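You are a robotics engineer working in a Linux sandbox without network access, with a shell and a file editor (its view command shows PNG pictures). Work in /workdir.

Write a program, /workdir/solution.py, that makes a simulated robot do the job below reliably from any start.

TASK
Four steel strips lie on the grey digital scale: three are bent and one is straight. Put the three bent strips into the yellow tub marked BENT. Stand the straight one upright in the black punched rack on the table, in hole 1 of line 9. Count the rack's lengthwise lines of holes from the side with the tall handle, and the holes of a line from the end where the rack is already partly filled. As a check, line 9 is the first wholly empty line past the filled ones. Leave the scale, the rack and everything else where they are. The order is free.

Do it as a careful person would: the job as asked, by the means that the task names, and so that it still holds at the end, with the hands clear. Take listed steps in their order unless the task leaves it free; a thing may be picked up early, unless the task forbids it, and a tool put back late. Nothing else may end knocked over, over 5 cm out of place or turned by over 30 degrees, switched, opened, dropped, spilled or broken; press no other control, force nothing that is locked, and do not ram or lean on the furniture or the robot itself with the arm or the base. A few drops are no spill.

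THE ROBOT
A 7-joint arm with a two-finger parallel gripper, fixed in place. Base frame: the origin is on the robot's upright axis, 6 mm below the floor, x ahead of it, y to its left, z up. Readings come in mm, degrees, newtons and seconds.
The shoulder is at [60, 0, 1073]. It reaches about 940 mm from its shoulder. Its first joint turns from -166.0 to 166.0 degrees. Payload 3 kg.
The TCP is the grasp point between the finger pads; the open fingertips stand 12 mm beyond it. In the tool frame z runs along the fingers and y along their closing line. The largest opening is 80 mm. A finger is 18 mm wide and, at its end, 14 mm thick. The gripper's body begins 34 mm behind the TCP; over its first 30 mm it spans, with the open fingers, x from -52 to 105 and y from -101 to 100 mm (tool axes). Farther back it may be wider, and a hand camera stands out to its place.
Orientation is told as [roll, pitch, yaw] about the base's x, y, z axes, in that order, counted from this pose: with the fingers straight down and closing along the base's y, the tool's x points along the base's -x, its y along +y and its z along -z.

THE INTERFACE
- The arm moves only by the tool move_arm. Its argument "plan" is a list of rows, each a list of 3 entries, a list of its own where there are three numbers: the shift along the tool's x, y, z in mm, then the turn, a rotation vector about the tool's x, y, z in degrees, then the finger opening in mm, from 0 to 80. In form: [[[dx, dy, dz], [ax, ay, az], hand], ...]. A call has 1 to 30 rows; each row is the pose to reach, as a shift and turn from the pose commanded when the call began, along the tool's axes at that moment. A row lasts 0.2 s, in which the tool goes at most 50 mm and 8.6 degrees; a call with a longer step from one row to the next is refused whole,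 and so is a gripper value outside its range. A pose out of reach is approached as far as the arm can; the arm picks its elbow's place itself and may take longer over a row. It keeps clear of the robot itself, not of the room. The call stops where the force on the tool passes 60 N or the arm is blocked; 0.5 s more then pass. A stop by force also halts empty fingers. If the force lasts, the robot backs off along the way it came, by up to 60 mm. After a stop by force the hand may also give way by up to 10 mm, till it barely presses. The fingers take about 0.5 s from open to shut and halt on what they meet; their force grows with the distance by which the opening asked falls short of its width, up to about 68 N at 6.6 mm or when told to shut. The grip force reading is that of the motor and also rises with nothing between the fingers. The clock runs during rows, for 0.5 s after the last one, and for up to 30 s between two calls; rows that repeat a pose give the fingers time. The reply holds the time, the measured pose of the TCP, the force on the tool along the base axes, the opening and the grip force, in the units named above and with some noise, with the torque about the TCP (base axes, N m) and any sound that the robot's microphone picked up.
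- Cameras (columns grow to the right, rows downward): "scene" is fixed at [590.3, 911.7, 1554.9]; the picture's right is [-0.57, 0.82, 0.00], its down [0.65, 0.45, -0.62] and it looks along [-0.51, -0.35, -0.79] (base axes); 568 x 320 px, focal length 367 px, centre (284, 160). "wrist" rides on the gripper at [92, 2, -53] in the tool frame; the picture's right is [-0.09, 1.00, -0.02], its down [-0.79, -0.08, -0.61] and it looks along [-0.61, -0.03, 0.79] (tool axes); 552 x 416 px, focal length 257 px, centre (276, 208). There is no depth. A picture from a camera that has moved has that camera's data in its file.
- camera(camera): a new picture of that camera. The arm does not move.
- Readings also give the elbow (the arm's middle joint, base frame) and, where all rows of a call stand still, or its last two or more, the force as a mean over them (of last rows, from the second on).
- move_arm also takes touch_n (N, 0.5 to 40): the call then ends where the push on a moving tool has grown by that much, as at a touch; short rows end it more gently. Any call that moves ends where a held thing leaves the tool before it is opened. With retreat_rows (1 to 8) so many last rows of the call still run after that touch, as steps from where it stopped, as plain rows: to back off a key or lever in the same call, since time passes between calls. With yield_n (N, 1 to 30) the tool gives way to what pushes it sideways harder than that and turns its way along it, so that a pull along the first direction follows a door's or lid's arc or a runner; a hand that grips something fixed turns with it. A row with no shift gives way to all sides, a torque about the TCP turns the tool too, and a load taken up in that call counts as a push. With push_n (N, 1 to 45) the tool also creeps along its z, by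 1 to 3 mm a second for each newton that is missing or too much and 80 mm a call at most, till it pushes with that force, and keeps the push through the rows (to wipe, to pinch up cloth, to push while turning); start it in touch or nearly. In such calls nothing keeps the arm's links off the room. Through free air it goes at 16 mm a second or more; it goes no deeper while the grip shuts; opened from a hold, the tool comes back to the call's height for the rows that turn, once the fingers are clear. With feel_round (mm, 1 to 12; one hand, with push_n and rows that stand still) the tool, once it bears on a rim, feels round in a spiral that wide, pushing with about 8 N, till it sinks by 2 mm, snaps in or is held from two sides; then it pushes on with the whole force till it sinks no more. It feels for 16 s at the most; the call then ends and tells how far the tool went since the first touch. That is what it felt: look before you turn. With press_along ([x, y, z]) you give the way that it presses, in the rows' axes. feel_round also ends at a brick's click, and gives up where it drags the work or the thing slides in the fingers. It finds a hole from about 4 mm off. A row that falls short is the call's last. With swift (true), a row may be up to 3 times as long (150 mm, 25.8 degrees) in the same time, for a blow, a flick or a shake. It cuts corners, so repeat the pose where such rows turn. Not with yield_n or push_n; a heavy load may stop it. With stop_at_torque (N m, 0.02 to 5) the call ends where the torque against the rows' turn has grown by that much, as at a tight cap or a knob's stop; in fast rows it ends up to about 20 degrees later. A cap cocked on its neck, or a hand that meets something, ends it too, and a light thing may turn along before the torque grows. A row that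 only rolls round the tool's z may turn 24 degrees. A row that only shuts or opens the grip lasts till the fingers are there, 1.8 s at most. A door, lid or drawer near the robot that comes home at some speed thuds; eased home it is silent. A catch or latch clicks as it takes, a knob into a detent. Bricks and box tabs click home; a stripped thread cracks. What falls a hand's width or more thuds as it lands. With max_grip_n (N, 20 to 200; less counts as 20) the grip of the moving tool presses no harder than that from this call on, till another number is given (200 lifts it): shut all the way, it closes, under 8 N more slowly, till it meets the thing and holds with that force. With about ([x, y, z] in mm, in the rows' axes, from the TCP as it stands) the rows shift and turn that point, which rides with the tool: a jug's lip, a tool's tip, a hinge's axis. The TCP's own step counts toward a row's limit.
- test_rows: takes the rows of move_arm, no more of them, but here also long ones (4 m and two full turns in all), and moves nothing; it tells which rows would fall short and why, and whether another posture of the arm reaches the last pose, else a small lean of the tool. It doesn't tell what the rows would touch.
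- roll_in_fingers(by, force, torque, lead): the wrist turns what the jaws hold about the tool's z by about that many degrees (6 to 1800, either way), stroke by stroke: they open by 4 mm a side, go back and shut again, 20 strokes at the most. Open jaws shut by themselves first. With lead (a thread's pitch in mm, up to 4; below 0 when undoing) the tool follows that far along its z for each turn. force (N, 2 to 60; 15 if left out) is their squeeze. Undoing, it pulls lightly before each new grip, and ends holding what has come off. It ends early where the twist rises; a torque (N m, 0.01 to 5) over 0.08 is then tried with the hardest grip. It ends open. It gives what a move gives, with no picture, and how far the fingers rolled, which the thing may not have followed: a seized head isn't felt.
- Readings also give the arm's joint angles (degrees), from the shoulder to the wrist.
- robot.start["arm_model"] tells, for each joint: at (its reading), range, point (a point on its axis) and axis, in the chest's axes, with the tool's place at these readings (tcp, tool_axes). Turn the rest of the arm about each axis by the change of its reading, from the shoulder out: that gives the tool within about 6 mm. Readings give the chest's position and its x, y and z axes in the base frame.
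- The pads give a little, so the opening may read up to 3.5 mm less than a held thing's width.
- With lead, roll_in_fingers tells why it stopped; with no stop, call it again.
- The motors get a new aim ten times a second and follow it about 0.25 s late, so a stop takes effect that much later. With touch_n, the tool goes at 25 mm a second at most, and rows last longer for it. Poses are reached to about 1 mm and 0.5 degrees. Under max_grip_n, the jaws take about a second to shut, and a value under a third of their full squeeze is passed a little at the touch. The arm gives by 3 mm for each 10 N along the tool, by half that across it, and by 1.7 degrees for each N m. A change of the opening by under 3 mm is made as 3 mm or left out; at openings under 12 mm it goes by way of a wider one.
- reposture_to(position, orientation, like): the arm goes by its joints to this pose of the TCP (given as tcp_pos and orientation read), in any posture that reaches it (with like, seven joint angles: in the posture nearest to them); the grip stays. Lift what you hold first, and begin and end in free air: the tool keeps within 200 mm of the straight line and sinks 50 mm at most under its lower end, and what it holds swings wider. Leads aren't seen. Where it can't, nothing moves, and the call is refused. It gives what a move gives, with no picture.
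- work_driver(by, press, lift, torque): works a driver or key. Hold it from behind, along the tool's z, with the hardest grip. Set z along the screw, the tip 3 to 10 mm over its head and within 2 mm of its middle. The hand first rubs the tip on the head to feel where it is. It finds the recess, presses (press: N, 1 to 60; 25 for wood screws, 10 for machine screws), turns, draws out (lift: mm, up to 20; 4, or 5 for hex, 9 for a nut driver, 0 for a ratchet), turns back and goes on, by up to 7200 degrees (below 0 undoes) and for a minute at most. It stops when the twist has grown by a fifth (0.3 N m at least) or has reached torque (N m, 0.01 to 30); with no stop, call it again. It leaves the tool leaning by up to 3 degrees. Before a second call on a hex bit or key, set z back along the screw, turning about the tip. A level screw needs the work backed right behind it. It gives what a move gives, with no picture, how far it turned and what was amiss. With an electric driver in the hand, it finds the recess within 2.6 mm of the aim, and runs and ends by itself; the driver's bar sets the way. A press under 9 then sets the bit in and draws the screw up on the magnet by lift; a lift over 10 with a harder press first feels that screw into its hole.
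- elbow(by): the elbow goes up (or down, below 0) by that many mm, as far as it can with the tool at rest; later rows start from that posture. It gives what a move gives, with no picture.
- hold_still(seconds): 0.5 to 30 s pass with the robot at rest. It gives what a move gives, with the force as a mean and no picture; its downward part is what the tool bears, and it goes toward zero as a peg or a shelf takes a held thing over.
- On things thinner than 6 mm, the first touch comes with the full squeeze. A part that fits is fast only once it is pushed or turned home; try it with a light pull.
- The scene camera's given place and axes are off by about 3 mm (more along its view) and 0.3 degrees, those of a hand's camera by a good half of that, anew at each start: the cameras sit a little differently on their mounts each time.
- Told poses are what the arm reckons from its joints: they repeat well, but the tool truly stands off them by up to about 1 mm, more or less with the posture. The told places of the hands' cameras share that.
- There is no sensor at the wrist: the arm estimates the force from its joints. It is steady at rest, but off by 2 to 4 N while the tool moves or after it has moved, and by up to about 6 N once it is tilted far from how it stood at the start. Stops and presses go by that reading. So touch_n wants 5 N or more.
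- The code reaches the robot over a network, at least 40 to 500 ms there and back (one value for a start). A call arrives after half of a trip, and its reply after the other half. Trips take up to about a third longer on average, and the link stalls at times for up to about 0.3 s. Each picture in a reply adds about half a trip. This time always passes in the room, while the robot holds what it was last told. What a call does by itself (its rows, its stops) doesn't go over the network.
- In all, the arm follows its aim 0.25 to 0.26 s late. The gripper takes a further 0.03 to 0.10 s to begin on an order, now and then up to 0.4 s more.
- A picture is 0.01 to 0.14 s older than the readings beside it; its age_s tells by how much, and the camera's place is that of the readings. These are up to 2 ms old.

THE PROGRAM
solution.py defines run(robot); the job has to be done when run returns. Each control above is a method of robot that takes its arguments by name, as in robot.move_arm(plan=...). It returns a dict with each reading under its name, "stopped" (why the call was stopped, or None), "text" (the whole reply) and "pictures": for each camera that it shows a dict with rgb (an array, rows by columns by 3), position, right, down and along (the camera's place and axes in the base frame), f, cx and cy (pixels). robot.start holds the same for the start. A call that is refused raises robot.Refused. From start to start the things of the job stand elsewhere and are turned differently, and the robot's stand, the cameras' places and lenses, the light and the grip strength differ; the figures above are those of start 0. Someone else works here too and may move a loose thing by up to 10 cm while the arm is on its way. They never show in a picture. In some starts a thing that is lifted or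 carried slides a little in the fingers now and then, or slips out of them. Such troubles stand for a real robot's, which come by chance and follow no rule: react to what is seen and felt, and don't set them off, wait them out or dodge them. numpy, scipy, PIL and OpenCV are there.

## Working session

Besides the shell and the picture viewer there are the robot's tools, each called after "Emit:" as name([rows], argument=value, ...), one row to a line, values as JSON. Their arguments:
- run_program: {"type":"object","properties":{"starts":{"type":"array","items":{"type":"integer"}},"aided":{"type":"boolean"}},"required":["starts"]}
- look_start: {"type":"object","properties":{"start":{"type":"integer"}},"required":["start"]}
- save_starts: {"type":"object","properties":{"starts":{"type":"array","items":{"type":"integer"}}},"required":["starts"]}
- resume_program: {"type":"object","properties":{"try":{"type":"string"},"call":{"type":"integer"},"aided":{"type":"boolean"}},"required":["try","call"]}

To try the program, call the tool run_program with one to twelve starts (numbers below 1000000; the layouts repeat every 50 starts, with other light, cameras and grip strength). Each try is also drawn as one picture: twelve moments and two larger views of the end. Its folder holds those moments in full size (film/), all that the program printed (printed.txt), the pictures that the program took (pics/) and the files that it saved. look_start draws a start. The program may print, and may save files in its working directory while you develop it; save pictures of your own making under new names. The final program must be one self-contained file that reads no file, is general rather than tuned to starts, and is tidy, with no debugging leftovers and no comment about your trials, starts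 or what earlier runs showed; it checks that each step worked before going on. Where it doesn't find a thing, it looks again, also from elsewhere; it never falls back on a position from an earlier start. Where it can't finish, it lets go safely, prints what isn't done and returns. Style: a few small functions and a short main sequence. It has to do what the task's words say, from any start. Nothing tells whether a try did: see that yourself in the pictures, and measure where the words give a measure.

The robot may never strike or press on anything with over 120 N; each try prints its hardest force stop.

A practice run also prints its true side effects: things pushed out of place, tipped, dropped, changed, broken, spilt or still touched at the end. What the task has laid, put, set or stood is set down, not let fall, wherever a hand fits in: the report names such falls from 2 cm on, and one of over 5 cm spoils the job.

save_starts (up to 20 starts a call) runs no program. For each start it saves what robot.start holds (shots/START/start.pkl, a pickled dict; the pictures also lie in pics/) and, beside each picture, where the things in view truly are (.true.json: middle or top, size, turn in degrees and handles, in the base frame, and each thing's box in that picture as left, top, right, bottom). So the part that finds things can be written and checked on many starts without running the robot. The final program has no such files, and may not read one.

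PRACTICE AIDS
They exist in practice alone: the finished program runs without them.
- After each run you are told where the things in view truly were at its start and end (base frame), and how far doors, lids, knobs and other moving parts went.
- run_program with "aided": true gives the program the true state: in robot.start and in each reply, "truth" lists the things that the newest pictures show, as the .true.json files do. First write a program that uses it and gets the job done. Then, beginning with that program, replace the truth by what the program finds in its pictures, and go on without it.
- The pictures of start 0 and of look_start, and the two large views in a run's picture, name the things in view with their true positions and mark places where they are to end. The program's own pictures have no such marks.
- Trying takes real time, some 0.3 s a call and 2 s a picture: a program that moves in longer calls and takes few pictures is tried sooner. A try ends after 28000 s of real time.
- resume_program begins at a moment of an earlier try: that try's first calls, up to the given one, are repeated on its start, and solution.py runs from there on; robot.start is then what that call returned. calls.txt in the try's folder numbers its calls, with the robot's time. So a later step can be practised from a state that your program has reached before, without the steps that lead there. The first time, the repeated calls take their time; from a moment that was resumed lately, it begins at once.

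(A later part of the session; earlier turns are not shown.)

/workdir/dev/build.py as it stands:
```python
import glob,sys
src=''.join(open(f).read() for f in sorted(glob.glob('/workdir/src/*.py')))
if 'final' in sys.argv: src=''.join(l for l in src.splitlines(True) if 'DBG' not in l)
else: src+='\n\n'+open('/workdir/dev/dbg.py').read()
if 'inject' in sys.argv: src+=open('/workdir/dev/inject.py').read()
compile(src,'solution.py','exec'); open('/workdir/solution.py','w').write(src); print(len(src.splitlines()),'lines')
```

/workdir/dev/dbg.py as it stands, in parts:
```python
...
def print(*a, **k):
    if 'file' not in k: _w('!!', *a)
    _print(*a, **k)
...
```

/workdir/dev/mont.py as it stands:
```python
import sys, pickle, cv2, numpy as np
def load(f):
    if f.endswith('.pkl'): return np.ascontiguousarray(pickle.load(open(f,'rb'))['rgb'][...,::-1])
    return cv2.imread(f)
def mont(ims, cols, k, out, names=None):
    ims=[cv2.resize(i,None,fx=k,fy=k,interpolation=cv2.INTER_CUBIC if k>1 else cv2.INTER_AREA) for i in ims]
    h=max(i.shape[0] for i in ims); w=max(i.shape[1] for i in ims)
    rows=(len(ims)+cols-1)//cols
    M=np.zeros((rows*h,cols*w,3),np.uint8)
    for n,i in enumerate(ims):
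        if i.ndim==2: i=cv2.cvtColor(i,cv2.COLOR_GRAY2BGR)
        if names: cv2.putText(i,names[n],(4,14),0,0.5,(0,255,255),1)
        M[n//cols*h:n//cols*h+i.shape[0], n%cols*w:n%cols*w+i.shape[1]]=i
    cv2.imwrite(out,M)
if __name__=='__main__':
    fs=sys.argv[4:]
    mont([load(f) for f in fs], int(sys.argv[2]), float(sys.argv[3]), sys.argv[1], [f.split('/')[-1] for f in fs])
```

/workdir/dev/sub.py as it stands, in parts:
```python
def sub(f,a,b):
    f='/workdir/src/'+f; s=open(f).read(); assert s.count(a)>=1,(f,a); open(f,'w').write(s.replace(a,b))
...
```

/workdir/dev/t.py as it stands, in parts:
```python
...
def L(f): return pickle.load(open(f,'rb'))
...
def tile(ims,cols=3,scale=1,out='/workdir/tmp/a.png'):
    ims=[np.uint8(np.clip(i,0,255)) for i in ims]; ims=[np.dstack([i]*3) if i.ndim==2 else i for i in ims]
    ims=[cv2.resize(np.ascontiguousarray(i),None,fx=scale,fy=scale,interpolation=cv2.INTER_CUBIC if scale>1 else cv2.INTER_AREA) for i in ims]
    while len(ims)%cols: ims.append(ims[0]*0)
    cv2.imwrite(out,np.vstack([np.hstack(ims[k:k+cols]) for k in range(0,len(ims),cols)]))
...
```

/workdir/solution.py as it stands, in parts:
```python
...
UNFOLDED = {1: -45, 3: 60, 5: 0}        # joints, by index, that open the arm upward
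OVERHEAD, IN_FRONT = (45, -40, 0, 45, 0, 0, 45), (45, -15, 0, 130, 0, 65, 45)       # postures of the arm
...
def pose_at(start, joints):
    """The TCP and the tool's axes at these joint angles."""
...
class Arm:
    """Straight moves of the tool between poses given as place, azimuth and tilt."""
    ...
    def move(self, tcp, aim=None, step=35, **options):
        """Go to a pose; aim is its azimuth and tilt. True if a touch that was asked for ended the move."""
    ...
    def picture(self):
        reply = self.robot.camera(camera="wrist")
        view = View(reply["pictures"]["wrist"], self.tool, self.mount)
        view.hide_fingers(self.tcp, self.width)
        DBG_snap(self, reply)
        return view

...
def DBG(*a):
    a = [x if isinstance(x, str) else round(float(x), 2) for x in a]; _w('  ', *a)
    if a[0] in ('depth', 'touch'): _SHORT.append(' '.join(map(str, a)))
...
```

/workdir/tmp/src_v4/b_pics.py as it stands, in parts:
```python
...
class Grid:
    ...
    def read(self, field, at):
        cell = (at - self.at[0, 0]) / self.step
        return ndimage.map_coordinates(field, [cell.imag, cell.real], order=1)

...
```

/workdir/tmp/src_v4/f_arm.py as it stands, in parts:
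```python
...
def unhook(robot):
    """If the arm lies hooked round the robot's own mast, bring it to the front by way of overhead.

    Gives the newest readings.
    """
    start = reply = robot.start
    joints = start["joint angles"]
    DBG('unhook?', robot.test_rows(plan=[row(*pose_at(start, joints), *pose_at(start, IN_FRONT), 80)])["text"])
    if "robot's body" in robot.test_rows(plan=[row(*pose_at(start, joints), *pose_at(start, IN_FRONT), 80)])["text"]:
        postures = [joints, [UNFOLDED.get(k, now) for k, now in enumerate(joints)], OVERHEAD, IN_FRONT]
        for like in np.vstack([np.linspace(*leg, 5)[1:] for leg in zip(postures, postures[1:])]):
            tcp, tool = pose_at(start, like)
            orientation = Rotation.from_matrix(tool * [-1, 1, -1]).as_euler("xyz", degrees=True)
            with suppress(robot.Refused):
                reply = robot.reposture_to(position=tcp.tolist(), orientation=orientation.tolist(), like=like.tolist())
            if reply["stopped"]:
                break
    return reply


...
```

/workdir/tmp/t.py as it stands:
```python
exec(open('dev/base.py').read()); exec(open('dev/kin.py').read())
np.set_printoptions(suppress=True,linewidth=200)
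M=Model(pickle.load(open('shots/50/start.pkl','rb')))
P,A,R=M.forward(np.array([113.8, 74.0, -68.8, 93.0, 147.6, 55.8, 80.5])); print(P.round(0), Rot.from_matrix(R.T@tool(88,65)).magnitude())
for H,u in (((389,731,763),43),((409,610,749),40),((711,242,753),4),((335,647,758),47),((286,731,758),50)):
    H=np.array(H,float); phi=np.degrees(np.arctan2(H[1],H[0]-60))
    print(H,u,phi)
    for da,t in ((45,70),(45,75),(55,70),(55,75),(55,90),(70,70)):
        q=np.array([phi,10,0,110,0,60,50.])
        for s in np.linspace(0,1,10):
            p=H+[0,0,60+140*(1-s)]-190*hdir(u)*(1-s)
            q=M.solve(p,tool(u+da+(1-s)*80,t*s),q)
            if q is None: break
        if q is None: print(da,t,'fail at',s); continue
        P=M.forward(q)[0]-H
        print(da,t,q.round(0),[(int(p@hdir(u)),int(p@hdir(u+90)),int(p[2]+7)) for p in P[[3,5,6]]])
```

Emit:
run_program(starts=[3,6,8,10])

```text
start 3: the simulator could not run this start; take another

start 6: the simulator could not run this start; take another

start 8: the simulator could not run this start; take another

start 10: the program ran to its end; ended at 20 s after 15 calls; force stops 0; side effects: none; picture: runs/035_start10/film.png
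truly, at the start (base frame, mm): fallen strip middle [252.0, 531.0, 770.0], turned -52.0 degrees; next free hole in row nine top [291.0, 686.0, 758.0], turned 48.0 degrees; bent strip middle [136.0, 496.0, 770.0], turned 31.0 degrees; reject tub middle [23.0, 689.0, 776.0], turned 48.0 degrees; bent strip middle [219.0, 574.0, 770.0], turned -140.0 degrees; bent strip middle [141.0, 542.0, 770.0], turned -142.0 degrees
truly, at the end (base frame, mm): fallen strip middle [252.0, 531.0, 770.0], turned -52.0 degrees; next free hole in row nine top [291.0, 686.0, 758.0], turned 48.0 degrees; bent strip middle [136.0, 496.0, 770.0], turned 31.0 degrees; reject tub middle [23.0, 689.0, 776.0], turned 48.0 degrees; bent strip middle [219.0, 574.0, 770.0], turned -140.0 degrees; bent strip middle [141.0, 542.0, 770.0], turned -142.0 degrees
A step didn't work: row 1 steps farther than a row can; nothing moved.
A step didn't work: row 1 steps farther than a row can; nothing moved.
A step didn't work: row 1 steps farther than a row can; nothing moved.
A step didn't work: row 1 steps farther than a row can; nothing moved.
A step didn't work: row 1 steps farther than a row can; nothing moved.
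A step didn't work: row 1 steps farther than a row can; nothing moved.
A step didn't work: row 1 steps farther than a row can; nothing moved.
A step didn't work: row 1 steps farther than a row can; nothing moved.
A step didn't work: row 1 steps farther than a row can; nothing moved.
A step didn't work: row 1 steps farther than a row can; nothing moved.
Not done: only 0 of the 3 bent strips are known to be in the tub.
Not done: the straight strip isn't known to stand in hole 1 of line 9.
```

```bash
cd /workdir; cut -c1-260 runs/035_start10/log.txt | head -30; cat runs/035_start10/calls.txt
```

```text
   unhook? would fall short: row 1 (row 1: the arm would meet the robot's body; short by 444.0 mm and 0.0 degrees; another posture of the arm reaches the last pose)
   figure 0.58 0.52 1.41 0.41
   scale 0.58
!! A step didn't work: row 1 steps farther than a row can; nothing moved.
   figure 0.58 0.52 1.41 0.41
   scale 0.58
!! A step didn't work: row 1 steps farther than a row can; nothing moved.
   figure 0.58 0.52 1.41 0.41
   scale 0.58
!! A step didn't work: row 1 steps farther than a row can; nothing moved.
   figure 0.58 0.52 1.41 0.41
   scale 0.58
!! A step didn't work: row 1 steps farther than a row can; nothing moved.
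   figure 0.58 0.52 1.41 0.41
   scale 0.58
!! A step didn't work: row 1 steps farther than a row can; nothing moved.
   figure 0.58 0.52 1.41 0.41
   scale 0.58
!! A step didn't work: row 1 steps farther than a row can; nothing moved.
   figure 0.58 0.52 1.41 0.41
   scale 0.58
!! A step didn't work: row 1 steps farther than a row can; nothing moved.
   figure 0.58 0.52 1.41 0.41
   scale 0.58
!! A step didn't work: row 1 steps farther than a row can; nothing moved.
   figure 0.58 0.52 1.41 0.41
   scale 0.58
!! A step didn't work: row 1 steps farther than a row can; nothing moved.
   figure 0.58 0.52 1.41 0.41
   scale 0.58
1 0.1 s test_rows
2 0.3 s test_rows
3 2.6 s reposture_to
```

View /workdir/runs/035_start10/film.png

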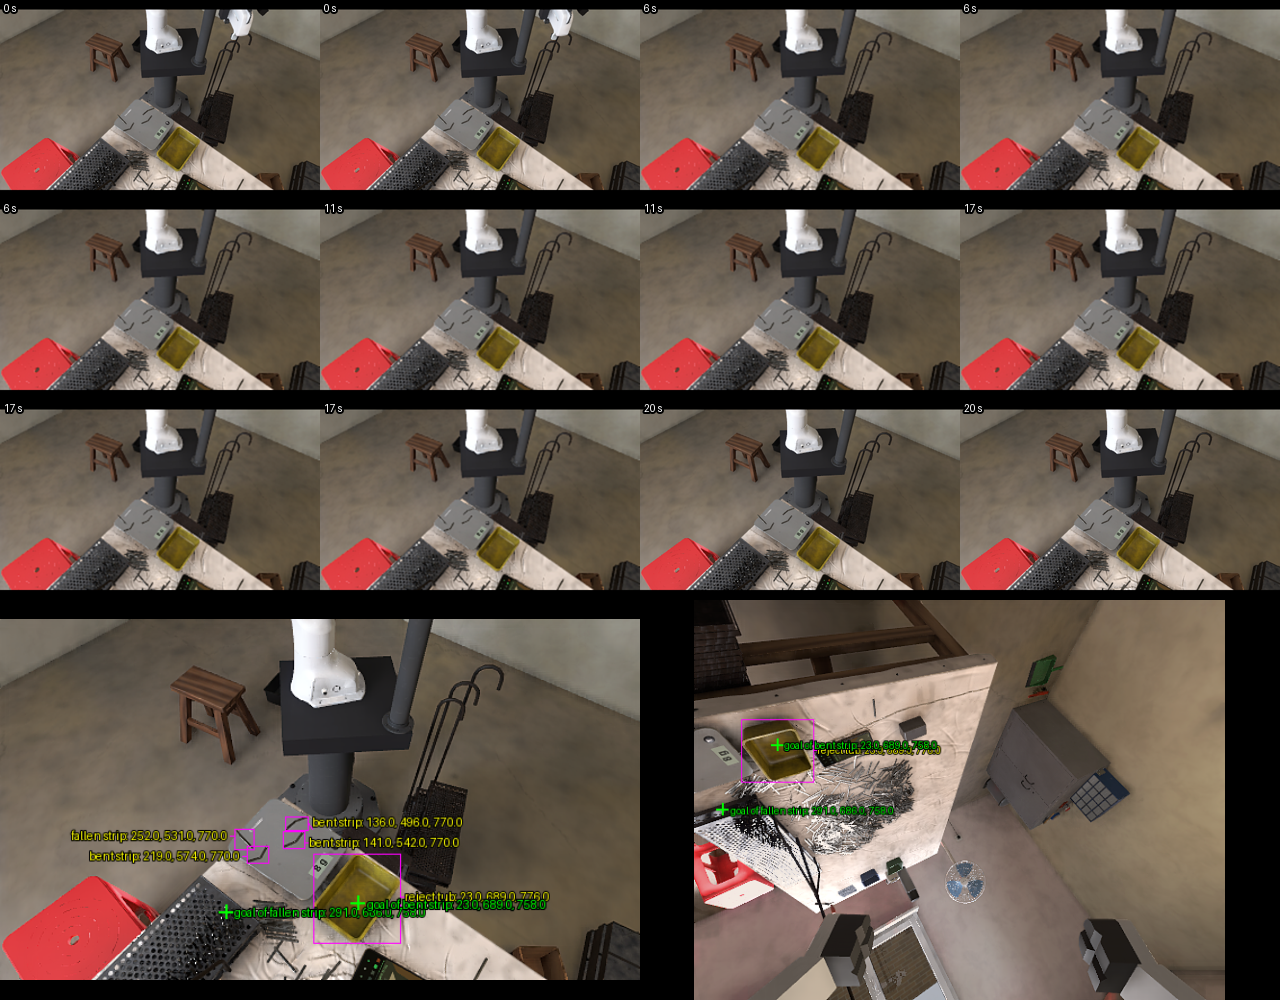

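Emit:
save_starts(starts=[10])

```text
shots/10: start.pkl, pics/000_scene.true.json, pics/000_wrist.true.json
```

```bash
cd /workdir; wc runs/035_start10/calls.txt; cat runs/035_start10/calls.txt; ls runs/035_start10 runs/035_start10/pics; python3 - <<'E'
exec(open('dev/t.py').read())
for s in sorted(map(int,os.listdir('shots'))):
    st=L(f'shots/{s}/start.pkl'); print(s,st['joint angles'],st['tcp_pos'],st['orientation'],st['elbow'])
E
```

```text
 3 12 57 runs/035_start10/calls.txt
1 0.1 s test_rows
2 0.3 s test_rows
3 2.6 s reposture_to
runs/035_start10:
calls.txt
film
film.png
log.txt
pics
printed.txt
solution.py

runs/035_start10/pics:
000_scene.json
000_scene.png
000_wrist.json
000_wrist.png
0 [75.5, -30.8, 1.5, 155.3, 1.0, 55.5, 76.2] [141.0, 351.3, 1030.1] [0.0, 0.0, 0.0] [34.9, -87.2, 1387.1]
1 [45.6, -4.5, 0.1, 130.0, 0.2, 54.6, 45.6] [412.9, 362.1, 1031.6] [0.0, 0.1, 0.1] [99.9, 40.9, 1395.0]
2 [127.8, 8.8, -11.3, 115.1, 2.0, 56.2, 115.6] [-203.9, 519.0, 1021.1] [0.0, 0.0, 0.0] [-5.9, 110.7, 1372.9]
4 [43.6, -20.2, 0.2, 134.8, 0.3, 65.3, 43.8] [377.2, 304.9, 1105.9] [0.2, 0.1, -0.1] [36.9, -22.1, 1398.0]
5 [59.0, -35.8, 5.8, 155.0, 3.6, 60.8, 62.0] [206.0, 313.7, 1054.5] [-0.1, -0.2, 0.0] [-8.0, -97.0, 1377.0]
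7 [52.3, -45.0, 58.9, 144.4, 40.5, 68.8, 84.6] [-123.9, 361.8, 1039.4] [0.0, 0.0, 0.1] [-114.1, -110.1, 1326.0]
9 [57.0, -8.2, 0.3, 121.0, -0.1, 67.3, 57.2] [335.5, 429.5, 1117.5] [-0.1, 0.0, 0.2] [80.0, 31.1, 1397.9]
10 [55.5, -41.0, 57.1, 132.9, 34.7, 75.3, 95.0] [-183.4, 367.2, 1102.2] [0.0, 0.0, 0.0] [-94.9, -104.0, 1340.9]
11 [65.1, -12.7, 22.3, 130.7, 5.5, 61.2, 84.3] [72.1, 479.9, 1077.7] [-0.1, 0.0, 0.0] [33.9, 18.0, 1398.0]
12 [56.1, -18.4, -2.0, 134.9, -0.8, 63.4, 54.5] [324.1, 361.4, 1094.2] [0.1, -0.1, 0.0] [51.0, -18.9, 1399.1]
16 [70.1, -32.8, 0.6, 151.2, 0.4, 61.7, 70.4] [179.6, 342.7, 1066.1] [0.0, 0.0, 0.0] [25.1, -95.1, 1383.1]
17 [59.7, -28.5, 0.9, 155.1, 0.5, 53.3, 60.2] [240.2, 320.4, 1020.9] [0.1, -0.1, 0.0] [19.0, -67.0, 1389.9]
18 [70.4, -18.3, 0.8, 133.8, 0.2, 64.4, 71.0] [205.1, 425.4, 1100.7] [0.0, 0.0, 0.0] [51.9, -18.9, 1398.9]
20 [126.4, 7.0, -17.1, 114.9, 2.4, 58.4, 108.3] [-136.1, 542.7, 1038.9] [0.0, 0.0, -0.1] [10.1, 108.9, 1376.9]
27 [20.1, -31.9, -2.4, 156.8, -1.6, 55.1, 19.0] [396.5, 107.2, 1026.0] [0.0, 0.0, 0.0] [-30.1, -36.9, 1385.0]
37 [50.8, -25.2, 46.6, 142.8, 21.7, 57.1, 82.3] [-9.6, 425.7, 1031.8] [0.0, 0.1, 0.1] [-39.1, -27.0, 1383.1]
40 [75.4, -12.7, 32.2, 129.7, 7.7, 61.3, 103.2] [-100.5, 458.7, 1076.6] [-0.1, 0.0, 0.1] [17.0, 10.0, 1397.1]
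47 [85.4, -17.5, 24.0, 138.1, 8.3, 58.3, 104.0] [-97.7, 420.6, 1057.4] [0.0, 0.0, 0.0] [24.9, -19.8, 1397.3]
50 [37.1, -11.3, 0.4, 129.7, 0.1, 61.6, 37.5] [443.8, 295.1, 1082.0] [0.0, 0.0, 0.0] [75.0, 12.1, 1398.8]
54 [34.6, -19.5, 2.3, 138.7, 0.9, 60.8, 36.4] [407.6, 263.2, 1076.2] [0.0, 0.0, 0.0] [34.9, -13.2, 1398.0]
57 [77.6, -12.1, 0.4, 129.7, 0.1, 62.4, 77.9] [160.4, 470.4, 1088.1] [0.1, 0.0, 0.0] [62.8, 14.1, 1399.1]
59 [58.0, -4.4, 0.1, 121.3, 0.0, 63.1, 58.2] [337.5, 446.6, 1087.1] [0.0, 0.0, 0.0] [91.1, 48.9, 1393.9]
68 [33.1, -18.3, 68.2, 130.5, 20.1, 58.1, 89.3] [-63.0, 481.4, 1038.6] [0.0, 0.0, 0.0] [-40.0, 26.1, 1383.0]
77 [0.4, -30.4, -0.7, 156.7, -0.5, 53.7, 0.0] [417.4, -2.3, 1019.0] [0.0, 0.0, 0.0] [-29.0, -2.1, 1386.9]
100 [57.5, -6.0, 35.7, 124.1, 4.1, 60.8, 91.0] [23.3, 517.7, 1072.1] [0.0, 0.1, 0.1] [37.9, 54.1, 1393.9]
```

```bash
cd /workdir; python3 - <<'E'
exec(open('dev/t.py').read())
ims=[]
for s in (10,7,68,40,37,100):
    st=L(f'shots/{s}/start.pkl'); ims.append(cv2.resize(st['pictures']['scene']['rgb'][...,::-1],(568,320)))
tile(ims,2,1.3)
E
ls runs | tail -30; grep -l reposture runs/*/calls.txt
```

```text
013_start27
014_start27
015_start27
016_start1
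016_start2
017_start109
017_start2
018_start5
018_start7
020_start7
021_start7
022_start7
023_start7
024_start11
024_start12
024_start7
025_start12
026_start16
026_start17
026_start20
026_start57
027_start27
028_start12
029_start27
032_start20
033_start12
033_start16
033_start2
034_start16
035_start10
runs/020_start7/calls.txt
runs/023_start7/calls.txt
runs/024_start7/calls.txt
runs/035_start10/calls.txt
```

View /workdir/tmp/a.png

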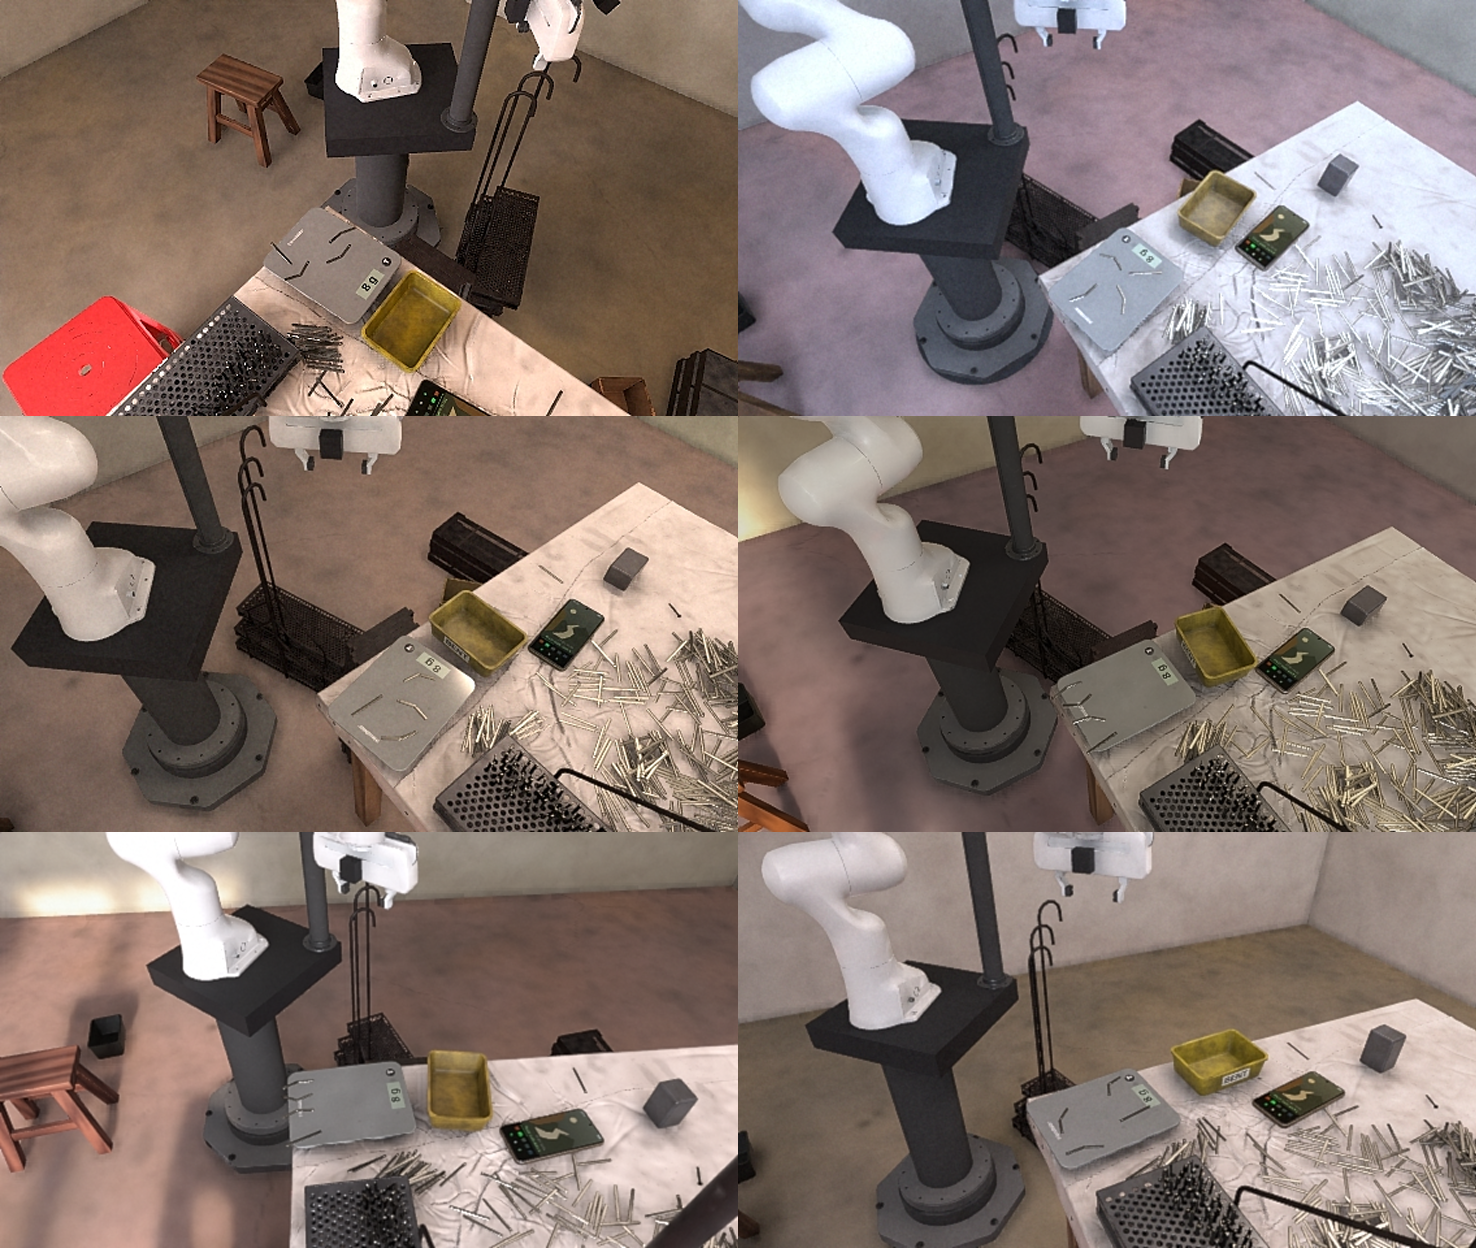

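```bash
cd /workdir; head -20 runs/024_start7/calls.txt; cat runs/023_start7/printed.txt | cut -c1-300 | head -30; python3 dev/build.py; cat >> solution.py <<'E'

def run(robot):
    start = reply = robot.start
    joints = start["joint angles"]
    postures = [joints, [UNFOLDED.get(k, now) for k, now in enumerate(joints)], OVERHEAD, IN_FRONT]
    for like in np.vstack([np.linspace(*leg, 5)[1:] for leg in zip(postures, postures[1:])]):
        tcp, tool = pose_at(start, like)
        orientation = Rotation.from_matrix(tool * [-1, 1, -1]).as_euler("xyz", degrees=True)
        try:
            reply = robot.reposture_to(position=tcp.tolist(), orientation=orientation.tolist(), like=like.tolist())
            print(like.round().tolist(), tcp.round().tolist(), '->', reply['joint angles'], reply['stopped'], reply['wrist_force'], reply['clock'])
        except robot.Refused as e:
            print(like.round().tolist(), tcp.round().tolist(), 'REF', e)
    raise SystemError('experiment')
E
```

```text
1 0.0 s test_rows
2 0.1 s test_rows
3 1.5 s reposture_to
4 2.8 s reposture_to
5 4.3 s reposture_to
6 5.8 s reposture_to
7 7.0 s reposture_to
8 8.3 s reposture_to
9 9.5 s reposture_to
10 10.8 s reposture_to
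11 12.2 s reposture_to
12 14.3 s reposture_to
13 15.7 s reposture_to
14 17.8 s reposture_to
15 21.1 s move_arm
16 21.2 s camera
17 24.0 s move_arm
18 24.1 s camera
19 26.5 s move_arm
20 26.6 s camera
[ 52. -45.  59. 123.  40.  52.  85.] [52.4, -44.9, 58.8, 123.2, 40.4, 51.6, 84.9] [-251.8, 452.4, 1237.4] [0.2, 0.7, 0.2] 1.3 None
[ 52. -45.  59. 102.  40.  34.  85.] [52.2, -45.2, 58.8, 102.0, 40.4, 34.9, 84.8] [-374.3, 418.7, 1472.6] [-0.6, 0.1, -0.1] 2.7 None
[ 52. -45.  59.  81.  40.  17.  85.] [51.4, -46.0, 58.4, 80.8, 42.6, 18.2, 83.5] [-450.9, 260.5, 1685.6] [0.2, 0.4, -0.6] 4.0 None
[ 52. -45.  59.  60.  40.   0.  85.] [51.2, -46.1, 58.0, 59.3, 44.3, 1.1, 82.9] [-451.7, 16.5, 1821.5] [-0.2, 0.8, -2.0] 5.4 None
[ 50. -44.  44.  56.  30.   0.  75.] [49.1, -44.2, 43.9, 55.3, 35.2, 0.9, 71.4] [-343.0, -6.8, 1896.9] [-1.2, 1.6, -2.9] 6.6 None
[ 49. -42.  29.  52.  20.   0.  65.] [49.1, -42.4, 29.7, 52.3, 20.8, 0.4, 63.6] [-247.6, -54.8, 1943.5] [-1.5, 2.5, -2.0] 7.7 None
[ 47. -41.  15.  49.  10.   0.  55.] [46.4, -41.4, 14.9, 48.8, 12.8, 0.1, 52.3] [-172.0, -115.9, 1966.7] [-0.3, 2.3, -2.7] 8.9 None
[ 45. -40.   0.  45.   0.   0.  45.] [43.7, -40.2, 0.3, 45.2, 4.9, 0.0, 41.0] [-122.3, -182.8, 1971.4] [0.1, 2.5, -2.5] 10.1 None
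[ 45. -34.   0.  66.   0.  16.  45.] [43.1, -33.8, 0.5, 66.2, 2.3, 16.4, 43.9] [149.5, 89.5, 1952.3] [-1.4, 3.8, -2.5] 12.2 None
[ 45. -28.   0.  88.   0.  32.  45.] [43.4, -27.6, 0.9, 87.6, 1.6, 32.3, 44.0] [362.9, 302.7, 1734.4] [-1.7, 2.4, -0.4] 14.3 None
[ 45. -21.   0. 109.   0.  49.  45.] [42.9, -21.4, 1.7, 109.0, 0.9, 48.5, 44.3] [447.9, 388.4, 1407.6] [-1.3, 1.2, 0.7] 16.5 None
[ 45. -15.   0. 130.   0.  65.  45.] [45.2, -15.1, -0.2, 130.2, -0.1, 65.0, 45.1] [390.6, 330.8, 1104.7] [-1.6, -0.3, 0.5] 17.8 None
Traceback (most recent call last):
  File "solution.py", line 1154, in run
    raise RuntimeError('end of experiment')
RuntimeError: end of experiment
1192 lines
```

Emit:
run_program(starts=[10], aided=true)

```text
start 10: the program crashed; ended at 19 s after 12 calls; force stops 0; side effects: none; picture: runs/037_start10/film.png
truly, at the start (base frame, mm): fallen strip middle [252.0, 531.0, 770.0], turned -52.0 degrees; next free hole in row nine top [291.0, 686.0, 758.0], turned 48.0 degrees; bent strip middle [136.0, 496.0, 770.0], turned 31.0 degrees; reject tub middle [23.0, 689.0, 776.0], turned 48.0 degrees; bent strip middle [219.0, 574.0, 770.0], turned -140.0 degrees; bent strip middle [141.0, 542.0, 770.0], turned -142.0 degrees
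truly, at the end (base frame, mm): fallen strip middle [252.0, 531.0, 770.0], turned -52.0 degrees; next free hole in row nine top [291.0, 686.0, 758.0], turned 48.0 degrees; bent strip middle [136.0, 496.0, 770.0], turned 31.0 degrees; reject tub middle [23.0, 689.0, 776.0], turned 48.0 degrees; bent strip middle [219.0, 574.0, 770.0], turned -140.0 degrees; bent strip middle [141.0, 542.0, 770.0], turned -142.0 degrees
[56.0, -42.0, 57.0, 115.0, 35.0, 56.0, 95.0] [-294.0, 433.0, 1293.0] REF it found no way there; nothing moved
[56.0, -43.0, 57.0, 96.0, 35.0, 38.0, 95.0] [-395.0, 384.0, 1516.0] REF it found no way there; nothing moved
[56.0, -44.0, 57.0, 78.0, 35.0, 19.0, 95.0] [-453.0, 221.0, 1711.0] -> [54.7, -44.7, 56.9, 77.9, 36.9, 19.3, 93.6] None [1.6, -1.5, -1.3] 2.9
[56.0, -45.0, 57.0, 60.0, 35.0, 0.0, 95.0] [-445.0, -16.0, 1828.0] -> [54.5, -45.9, 56.5, 59.5, 39.0, 0.9, 92.4] None [0.3, 0.4, 1.1] 5.1
[53.0, -44.0, 43.0, 56.0, 26.0, 0.0, 82.0] [-339.0, -28.0, 1899.0] -> [51.8, -44.3, 42.7, 55.8, 29.8, 0.5, 79.9] None [0.7, -0.2, 1.6] 7.1
[50.0, -42.0, 29.0, 52.0, 17.0, 0.0, 70.0] [-244.0, -65.0, 1944.0] -> [48.8, -42.8, 28.5, 52.1, 20.9, 0.3, 67.7] None [0.6, -0.6, 0.0] 8.4
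[48.0, -41.0, 14.0, 49.0, 9.0, 0.0, 58.0] [-171.0, -120.0, 1967.0] -> [46.3, -41.4, 14.3, 48.6, 12.1, 0.4, 55.2] None [0.4, -1.3, 0.8] 9.8
[45.0, -40.0, 0.0, 45.0, 0.0, 0.0, 45.0] [-123.0, -182.0, 1972.0] -> [43.7, -40.4, 0.0, 45.6, 3.5, 0.0, 42.7] None [-0.7, -1.3, 1.1] 11.1
[45.0, -34.0, 0.0, 66.0, 0.0, 16.0, 45.0] [150.0, 90.0, 1952.0] -> [43.4, -33.7, 0.5, 66.0, 2.3, 16.5, 43.9] None [0.5, -0.7, 1.2] 13.3
[45.0, -28.0, 0.0, 88.0, 0.0, 32.0, 45.0] [363.0, 304.0, 1734.0] -> [43.3, -27.9, 1.1, 88.0, 1.3, 32.2, 44.2] None [-0.3, 0.5, 1.7] 14.8
[45.0, -21.0, 0.0, 109.0, 0.0, 49.0, 45.0] [448.0, 388.0, 1408.0] -> [42.7, -21.3, 1.8, 108.9, 1.2, 48.5, 44.4] None [0.8, 0.1, 2.0] 17.1
[45.0, -15.0, 0.0, 130.0, 0.0, 65.0, 45.0] [391.0, 332.0, 1105.0] -> [45.3, -15.1, -0.2, 130.1, -0.2, 65.1, 45.1] None [-1.1, -0.6, 2.5] 18.7
Traceback (most recent call last):
  File "solution.py", line 1206, in run
    raise SystemError('experiment')
SystemError: experiment
```

```bash
cd /workdir; cat runs/037_start10/calls.txt; ls runs/035_start10/film runs/037_start10/film; python3 - <<'E'
exec(open('dev/t.py').read())
fs=sorted(glob.glob('runs/035_start10/film/*.png'))
gs=sorted(glob.glob('runs/037_start10/film/*.png'))
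tile([cv2.imread(f) for f in (fs[0],fs[2],fs[-1],gs[1],gs[2],gs[3])],3,0.8)
E
```

```text
1 2.9 s reposture_to
2 5.1 s reposture_to
3 7.1 s reposture_to
4 8.4 s reposture_to
5 9.8 s reposture_to
6 11.1 s reposture_to
7 13.3 s reposture_to
8 14.8 s reposture_to
9 17.1 s reposture_to
10 18.7 s reposture_to
runs/035_start10/film:
00_0s.png
01_0s.png
02_6s.png
03_6s.png
04_6s.png
05_11s.png
06_11s.png
07_17s.png
08_17s.png
09_17s.png
10_20s.png
11_20s.png

runs/037_start10/film:
00_0s.png
01_0s.png
02_5s.png
03_5s.png
04_5s.png
05_11s.png
06_11s.png
07_17s.png
08_17s.png
09_17s.png
10_19s.png
11_19s.png
```

View /workdir/tmp/a.png

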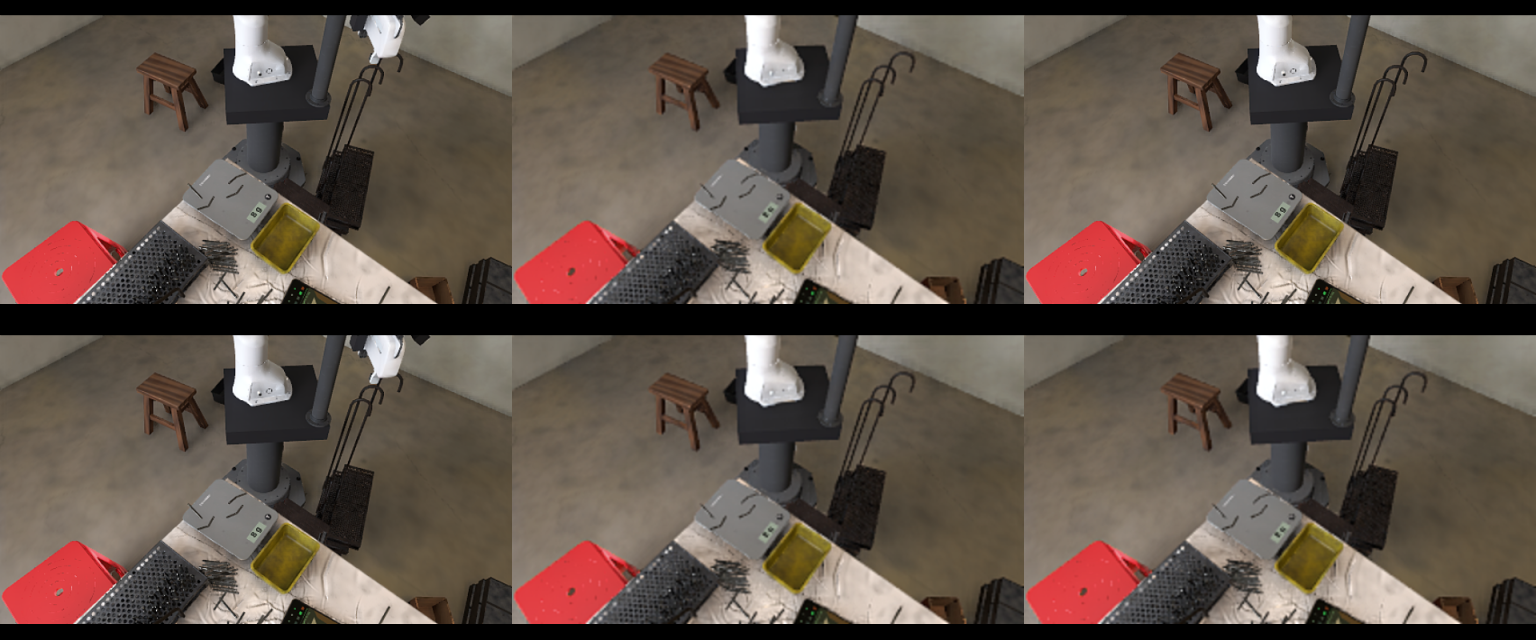

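```bash
cd /workdir; python3 - <<'E'
exec(open('dev/sub.py').read())
sub('f_arm.py','''            if reply["stopped"]:
                break
''','''            DBG('reposture', str(reply['joint angles']), str(reply['wrist_force']), str(reply['clock']), str(reply['stopped']))
            if reply["stopped"]:
                break
''')
E
python3 dev/build.py; cat >> solution.py <<'E'

def run(robot):
    r=unhook(robot)
    print(r['text'])
    raise SystemError('experiment')
E
```

```text
1193 lines
```

Emit:
run_program(starts=[10], aided=true)

```text
start 10: the program crashed; ended at 3 s after 5 calls; force stops 0; side effects: none; picture: runs/038_start10/film.png
truly, at the start (base frame, mm): fallen strip middle [252.0, 531.0, 770.0], turned -52.0 degrees; next free hole in row nine top [291.0, 686.0, 758.0], turned 48.0 degrees; bent strip middle [136.0, 496.0, 770.0], turned 31.0 degrees; reject tub middle [23.0, 689.0, 776.0], turned 48.0 degrees; bent strip middle [219.0, 574.0, 770.0], turned -140.0 degrees; bent strip middle [141.0, 542.0, 770.0], turned -142.0 degrees
truly, at the end (base frame, mm): fallen strip middle [252.0, 531.0, 770.0], turned -52.0 degrees; next free hole in row nine top [291.0, 686.0, 758.0], turned 48.0 degrees; bent strip middle [136.0, 496.0, 770.0], turned 31.0 degrees; reject tub middle [23.0, 689.0, 776.0], turned 48.0 degrees; bent strip middle [219.0, 574.0, 770.0], turned -140.0 degrees; bent strip middle [141.0, 542.0, 770.0], turned -142.0 degrees
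clock: 2.6
tcp_pos: [-359.7, 402.5, 1371.1]
orientation: [38.0, -29.2, 39.7]
wrist_force: [-0.1, -0.2, 0.4]
wrist_torque: [-0.03, 0.04, 0.22]
gripper_width: 80.1
gripper_force: 0.1
joint angles: [54.9, -44.5, 60.3, 104.1, 24.1, 54.8, 67.0]
elbow: [-109.0, -116.0, 1327.0]
the wrist leant on something, up to 20 N
chest position: [0.0, 0.2, 1072.9]
chest axes: [[1.0, 0.0001, -0.0001], [-0.0001, 1.0, 0.0], [0.0001, 0.0, 1.0]]
stops so far: 1
stopped: the arm was blocked; the commanded pose is now the measured one
Traceback (most recent call last):
  File "solution.py", line 1198, in run
    raise SystemError('experiment')
SystemError: experiment
```

```bash
cd /workdir; ls runs/020_start7 runs/021_start7 runs/022_start7 runs/021_start7/pics runs/022_start7/pics; head -c 1500 runs/021_start7/printed.txt; head -c 2500 runs/022_start7/printed.txt; ls dev; python3 - <<'E'
exec(open('dev/t.py').read())
st=L('shots/10/start.pkl'); m=st['arm_model']
for k in m: print(k,m[k])
print(st.keys())
E
```

```text
runs/020_start7:
calls.txt
film
film.png
log.txt
pics
printed.txt
solution.py

runs/021_start7:
calls.txt
film
film.png
log.txt
pics
printed.txt
solution.py

runs/021_start7/pics:
000_scene.json
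000_scene.png
000_wrist.json
000_wrist.png

runs/022_start7:
calls.txt
film
film.png
log.txt
pics
printed.txt
solution.py

runs/022_start7/pics:
000_scene.json
000_scene.png
000_wrist.json
000_wrist.png
480 0 0 would fall short: row 2 (row 2: the arm would meet the robot's body; short by 334.0 mm and 35.0 degrees; another posture of the ar
480 0 120 would fall short: row 2 (row 2: the arm would meet the robot's body; short by 371.0 mm and 37.0 degrees; another posture of the ar
480 -15 0 would fall short: row 1, 2 (row 1: the arm would meet the robot's body; short by 56.0 mm and 0.0 degrees; another posture of the a
480 -15 120 would fall short: row 1, 2 (row 1: the arm would meet the robot's body; short by 88.0 mm and 0.0 degrees; another posture of the a
560 0 0 would fall short: row 2 (row 2: the arm would meet the robot's body; short by 248.0 mm and 25.0 degrees; another posture of the ar
560 0 120 would fall short: row 2 (row 2: the arm would meet the robot's body; short by 304.0 mm and 29.0 degrees; another posture of the ar
560 -15 0 would fall short: row 1, 2 (row 1: the arm would meet the robot's body; short by 11.0 mm and 0.0 degrees; another posture of the a
560 -15 120 would fall short: row 1, 2 (row 1: the arm would meet the robot's body; short by 30.0 mm and 0.0 degrees; another posture of the a
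{'stopped': None, 'text': "would fall short: row 1, 2 (row 1: the arm would meet the robot's body; short by 30.0 mm and 0.0 degrees; another posture of the arm reaches the last pose)", 'would fall short': "row 1, 2 (row 1: the arm would meet the robot's body; short by 30.0 mm and 0.0 degrees; another posture of the arm reaches the last pose)", 'truth': [{'name': 'fallen330 ['1234 b', '1234 b', '1234 b', '1234 b', '1234 b']
406 ['234 b', '234 b', '1234 b', '1234 b', '1234 b']
500 ['234 b', '234 b', '234 b', '1234 b', '1234 b']
600 ['234 b', '234 b', '1234 b', '1234 b', '1234 b']
700 ['1234 b', '1234 b', '1234 b', '1234 b', '1234 b']
770 ['1234 b', '1234 b', '1234 b', '1234 b', '1234 b']
Traceback (most recent call last):
  File "solution.py", line 1153, in run
    raise RuntimeError('end of experiment')
RuntimeError: end of experiment
base.py
build.py
dbg.py
e1.py
e2.py
e3.py
e4.py
exp_grip.py
hook.py
inject.py
kin.py
lat0.py
mk.sh
mock.py
mont.py
sub.py
t.py
vis.py
at [55.46, -40.97, 57.14, 132.89, 34.69, 75.33, 95.01]
range [[-164.0, 164.0], [-99.0, 99.0], [-164.0, 164.0], [6.0, 174.0], [-164.0, 164.0], [-33.0, 179.0], [-209.0, 119.0]]
point [[60.0, 0.0, 0.0], [60.0, 0.0, 0.0], [-57.5, -170.7, 238.6], [-95.4, -103.5, 267.9], [-175.8, 279.6, 236.3], [-175.8, 279.6, 236.3], [-183.4, 367.3, 129.3]]
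axis [[0.0, 0.0, 1.0], [-0.8237, 0.567, 0.0], [-0.3718, -0.5401, 0.755], [-0.8065, -0.2148, -0.5508], [-0.0837, 0.9638, -0.2533], [-0.9962, -0.0866, -0.0003], [0.0003, 0.0, -1.0]]
slides [False, False, False, False, False, False, False]
tcp [-183.4, 367.3, 29.3]
tool_axes [[-1.0, 0.0007, -0.0003], [0.0007, 1.0, 0.0], [0.0003, 0.0, -1.0]]
dict_keys(['stopped', 'text', 'clock', 'tcp_pos', 'orientation', 'wrist_force', 'wrist_torque', 'gripper_width', 'gripper_force', 'joint angles', 'elbow', 'chest position', 'chest axes', 'pictures', 'arm_model'])
```

```bash
cd /workdir; cat dev/hook.py dev/kin.py; cat runs/020_start7/printed.txt | cut -c1-250 | head -20; ls runs/020_start7/pics
```

```text
import pickle,numpy as np
from scipy.spatial.transform import Rotation as Rot
exec(open('/workdir/dev/kin.py').read())
s=pickle.load(open('/workdir/shots/7/start.pkl','rb')); M=Model(s); MAST=np.array([-156,174.])
def caps(q):
    P,A,T=M.forward(np.array(q,float)); w=P[4]; t=P[7]
    return dict(upper=(P[1],P[2]-50*A[2],60),elbow=(P[3]-60*A[3],P[3]+60*A[3],60),fore=(w-330*A[4],w-210*A[4],58),
      plate=(w-200*A[4]+80*A[5],w-20*A[4]+80*A[5],28),wrist=(w-10*A[5],w+70*A[5],48),j7=(P[6]+70*-T[:,2]-107*T[:,2],t-60*T[:,2],45),
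      hand=(t-60*T[:,2]-75*T[:,1],t-60*T[:,2]+75*T[:,1],35),cam=(t-60*T[:,2],t-60*T[:,2]+90*T[:,0],30),fing=(t-45*T[:,1],t+45*T[:,1],15)),P,T
def clear(q):
    c,P,T=caps(q); out={}
    for k,(a,b,r) in c.items():
        pts=a+np.linspace(0,1,15)[:,None]*(b-a); out[k]=np.linalg.norm(pts[:,:2]-MAST,axis=1).min()-r-20
    k=min(out,key=out.get); return out[k],k,P
def wind(q):
    c,P,T=caps(q); pts=np.array([P[1],P[3],c['fore'][0],c['fore'][1],c['plate'][0],c['plate'][1],P[4],P[6],P[7]])
    z=(pts[:,0]-MAST[0])+1j*(pts[:,1]-MAST[1]); return np.degrees(np.angle(z[1:]/z[:-1]).sum())
def path(ws,n=8,show=True):
    m=1e9
    for a,b in zip(ws,ws[1:]):
        for q in np.linspace(a,b,n+1)[1:]:
            d,k,P=clear(q); m=min(m,d)
            if show: print(q.round(), round(d),k,'wrist',P[4].round(),'tcp',P[7].round())
        if show: print()
    return m
if __name__=='__main__':
    q0=np.array(s['joint angles'])
    for q in (q0,[24,-77,65,142,64,96,52],[27.6,-58.8,73.7,129.6,56.1,81.6,75.9],[13.0,-58.3,82.8,113.9,58.2,83.4,78.9],[-7.4,-83.9,69.0,123.7,76.1,109.9,28.8],[128,9,-11,115,2,56,116],[85,-18,24,138,8,58,104]): print(q,clear(q)[:2],wind(q))
    q1=q0.copy(); q1[3]=70
    path([q0,q1,[50,-30,0,70,0,60,50],[50,-15,0,130,0,65,50]])
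class Model:
    """The arm's kinematics, in the base frame."""
    def __init__(self, start):
        m = start["arm_model"]
        origin, axes = np.array(start["chest position"]), np.array(start["chest axes"]).T
        self.at = np.array(m["at"])
        self.low, self.high = np.array(m["range"]).T
        self.points = origin + np.array(m["point"] + [m["tcp"]]) @ axes.T
        self.axes = np.array(m["axis"]) @ axes.T
        self.axes /= np.linalg.norm(self.axes, axis=1, keepdims=True)
        self.tool = axes @ np.array(m["tool_axes"]).T
    def forward(self, q):
        turns = Rot.from_rotvec(self.axes * np.radians(q - self.at)[:, None]).as_matrix()
        R, points, axes = np.eye(3), [self.points[0]], []
        for k in range(7):
            axes.append(R @ self.axes[k])
            R = R @ turns[k]
            points.append(points[-1] + R @ (self.points[k + 1] - self.points[k]))
        return np.array(points), np.array(axes), R @ self.tool
    def solve(self, p, R, q):
        """Joint angles near q for a pose, with the elbow held high; None if out of reach."""
        q = np.array(q, float)
        for k in range(60):
            points, axes, now = self.forward(q)
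            miss = np.r_[(p - points[7]) / 300, Rot.from_matrix(R @ now.T).as_rotvec()]
            J = np.vstack([np.cross(axes, points[7] - points[:7]).T / 300, axes.T])
            inverse = J.T @ np.linalg.inv(J @ J.T + 1e-3 * np.eye(6))
            wish = np.clip(q, self.low + 20, self.high - 20) - q
            wish[2] -= 0.3 * q[2]
            null = np.linalg.svd(J)[2][6]
            step = np.degrees(inverse @ miss) + (k < 45) * null * (null @ wish)
            q = np.clip(q + step / max(1, np.abs(step).max() / 15), self.low + 3, self.high - 3)
            if np.abs(step).max() < 0.1:
                break
        return q if np.linalg.norm(miss) < 0.01 else None
would fall short: row 1 (row 1: the arm would meet the robot's body; short by 323.0 mm and 36.0 degrees; another posture of the arm reaches the last pose)
refused it found no way there; nothing moved
back [-123.8, 361.8, 1039.4] [0.0, 0.0, 0.0] [52.3, -45.0, 58.9, 144.4, 40.5, 68.8, 84.6] [-114.1, -110.0, 1327.0] 0.9 None
elbow [-123.8, 361.8, 1039.4] [0.0, 0.0, 0.0] [52.3, -45.0, 58.9, 144.4, 40.5, 68.8, 84.6] [-113.7, -109.9, 1326.0] 1.7 None
would fall short: row 1 (row 1: the arm would meet the robot's body; short by 323.0 mm and 36.0 degrees; another posture of the arm reaches the last pose)
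Traceback (most recent call last):
  File "solution.py", line 1145, in run
    raise RuntimeError('end of experiment')
RuntimeError: end of experiment
000_scene.json
000_scene.png
000_wrist.json
000_wrist.png
```

```bash
cd /workdir; cat > tmp/mastlook.py <<'E'
exec(open('dev/t.py').read())
st=L('shots/27/start.pkl')
def cam(q):
    t,T=pose_at(st,q); return t+T@[92,2,-53],T@[-0.61,-0.03,0.79],t
out=[]
for eye,z in (((350,500,1400),1350),((450,-100,1450),1450),((300,400,1750),1600)):
    def res(q):
        e,a,t=cam(q); d=np.array([-156,174,z])-e; d/=np.linalg.norm(d)
        return np.r_[(e-eye)/50,(a-d)*20,(q-[20,-10,0,100,0,30,0])/80]
    lo,hi=np.array(st['arm_model']['range']).T
    best=min((optimize.least_squares(res,np.array([20,-10,0,100,s,30,u],float),bounds=(lo+10,hi-10)) for s in (-60,60) for u in (-120,0,80)),key=lambda r:r.cost)
    print(best.x.round().tolist(),best.cost,[c.round(2) for c in cam(best.x)])
E
python3 tmp/mastlook.py
```

```text
[9.0, 50.0, 67.0, 85.0, 78.0, 139.0, 93.0] 2.759224751731046 [array([ 343.61,  491.87, 1394.37]), array([-0.84, -0.53, -0.08]), array([ 258.12,  449.44, 1347.82])]
[107.0, -80.0, -36.0, 82.0, 5.0, 124.0, -92.0] 2.477731390412997 [array([ 439.32,  -99.06, 1447.09]), array([-0.91,  0.42,  0.01]), array([ 338.23,  -84.16, 1475.99])]
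[13.0, 31.0, 72.0, 19.0, 65.0, 118.0, -145.0] 3.753919201847146 [array([ 292.08,  389.36, 1729.68]), array([-0.87, -0.41, -0.25]), array([ 224.88,  313.48, 1697.98])]
```

```bash
cd /workdir; python3 dev/build.py; cat >> solution.py <<'E'

def run(robot):
    arm = Arm(robot, robot.start)
    for tcp, az, tilt in (((330,200,1300),3,-25),((250,380,1380),27,-25),((380,-100,1400),-27,-22)):
        arm.easy_azimuth = lambda at, tilt=0: az+360
        try: arm.move(np.array(tcp,float),(az,tilt))
        except Trouble as e: print(e)
        arm.picture(); print(arm.tcp, arm.azimuth, arm.tilt)
    raise SystemError('experiment')
E
```

```text
1193 lines
```

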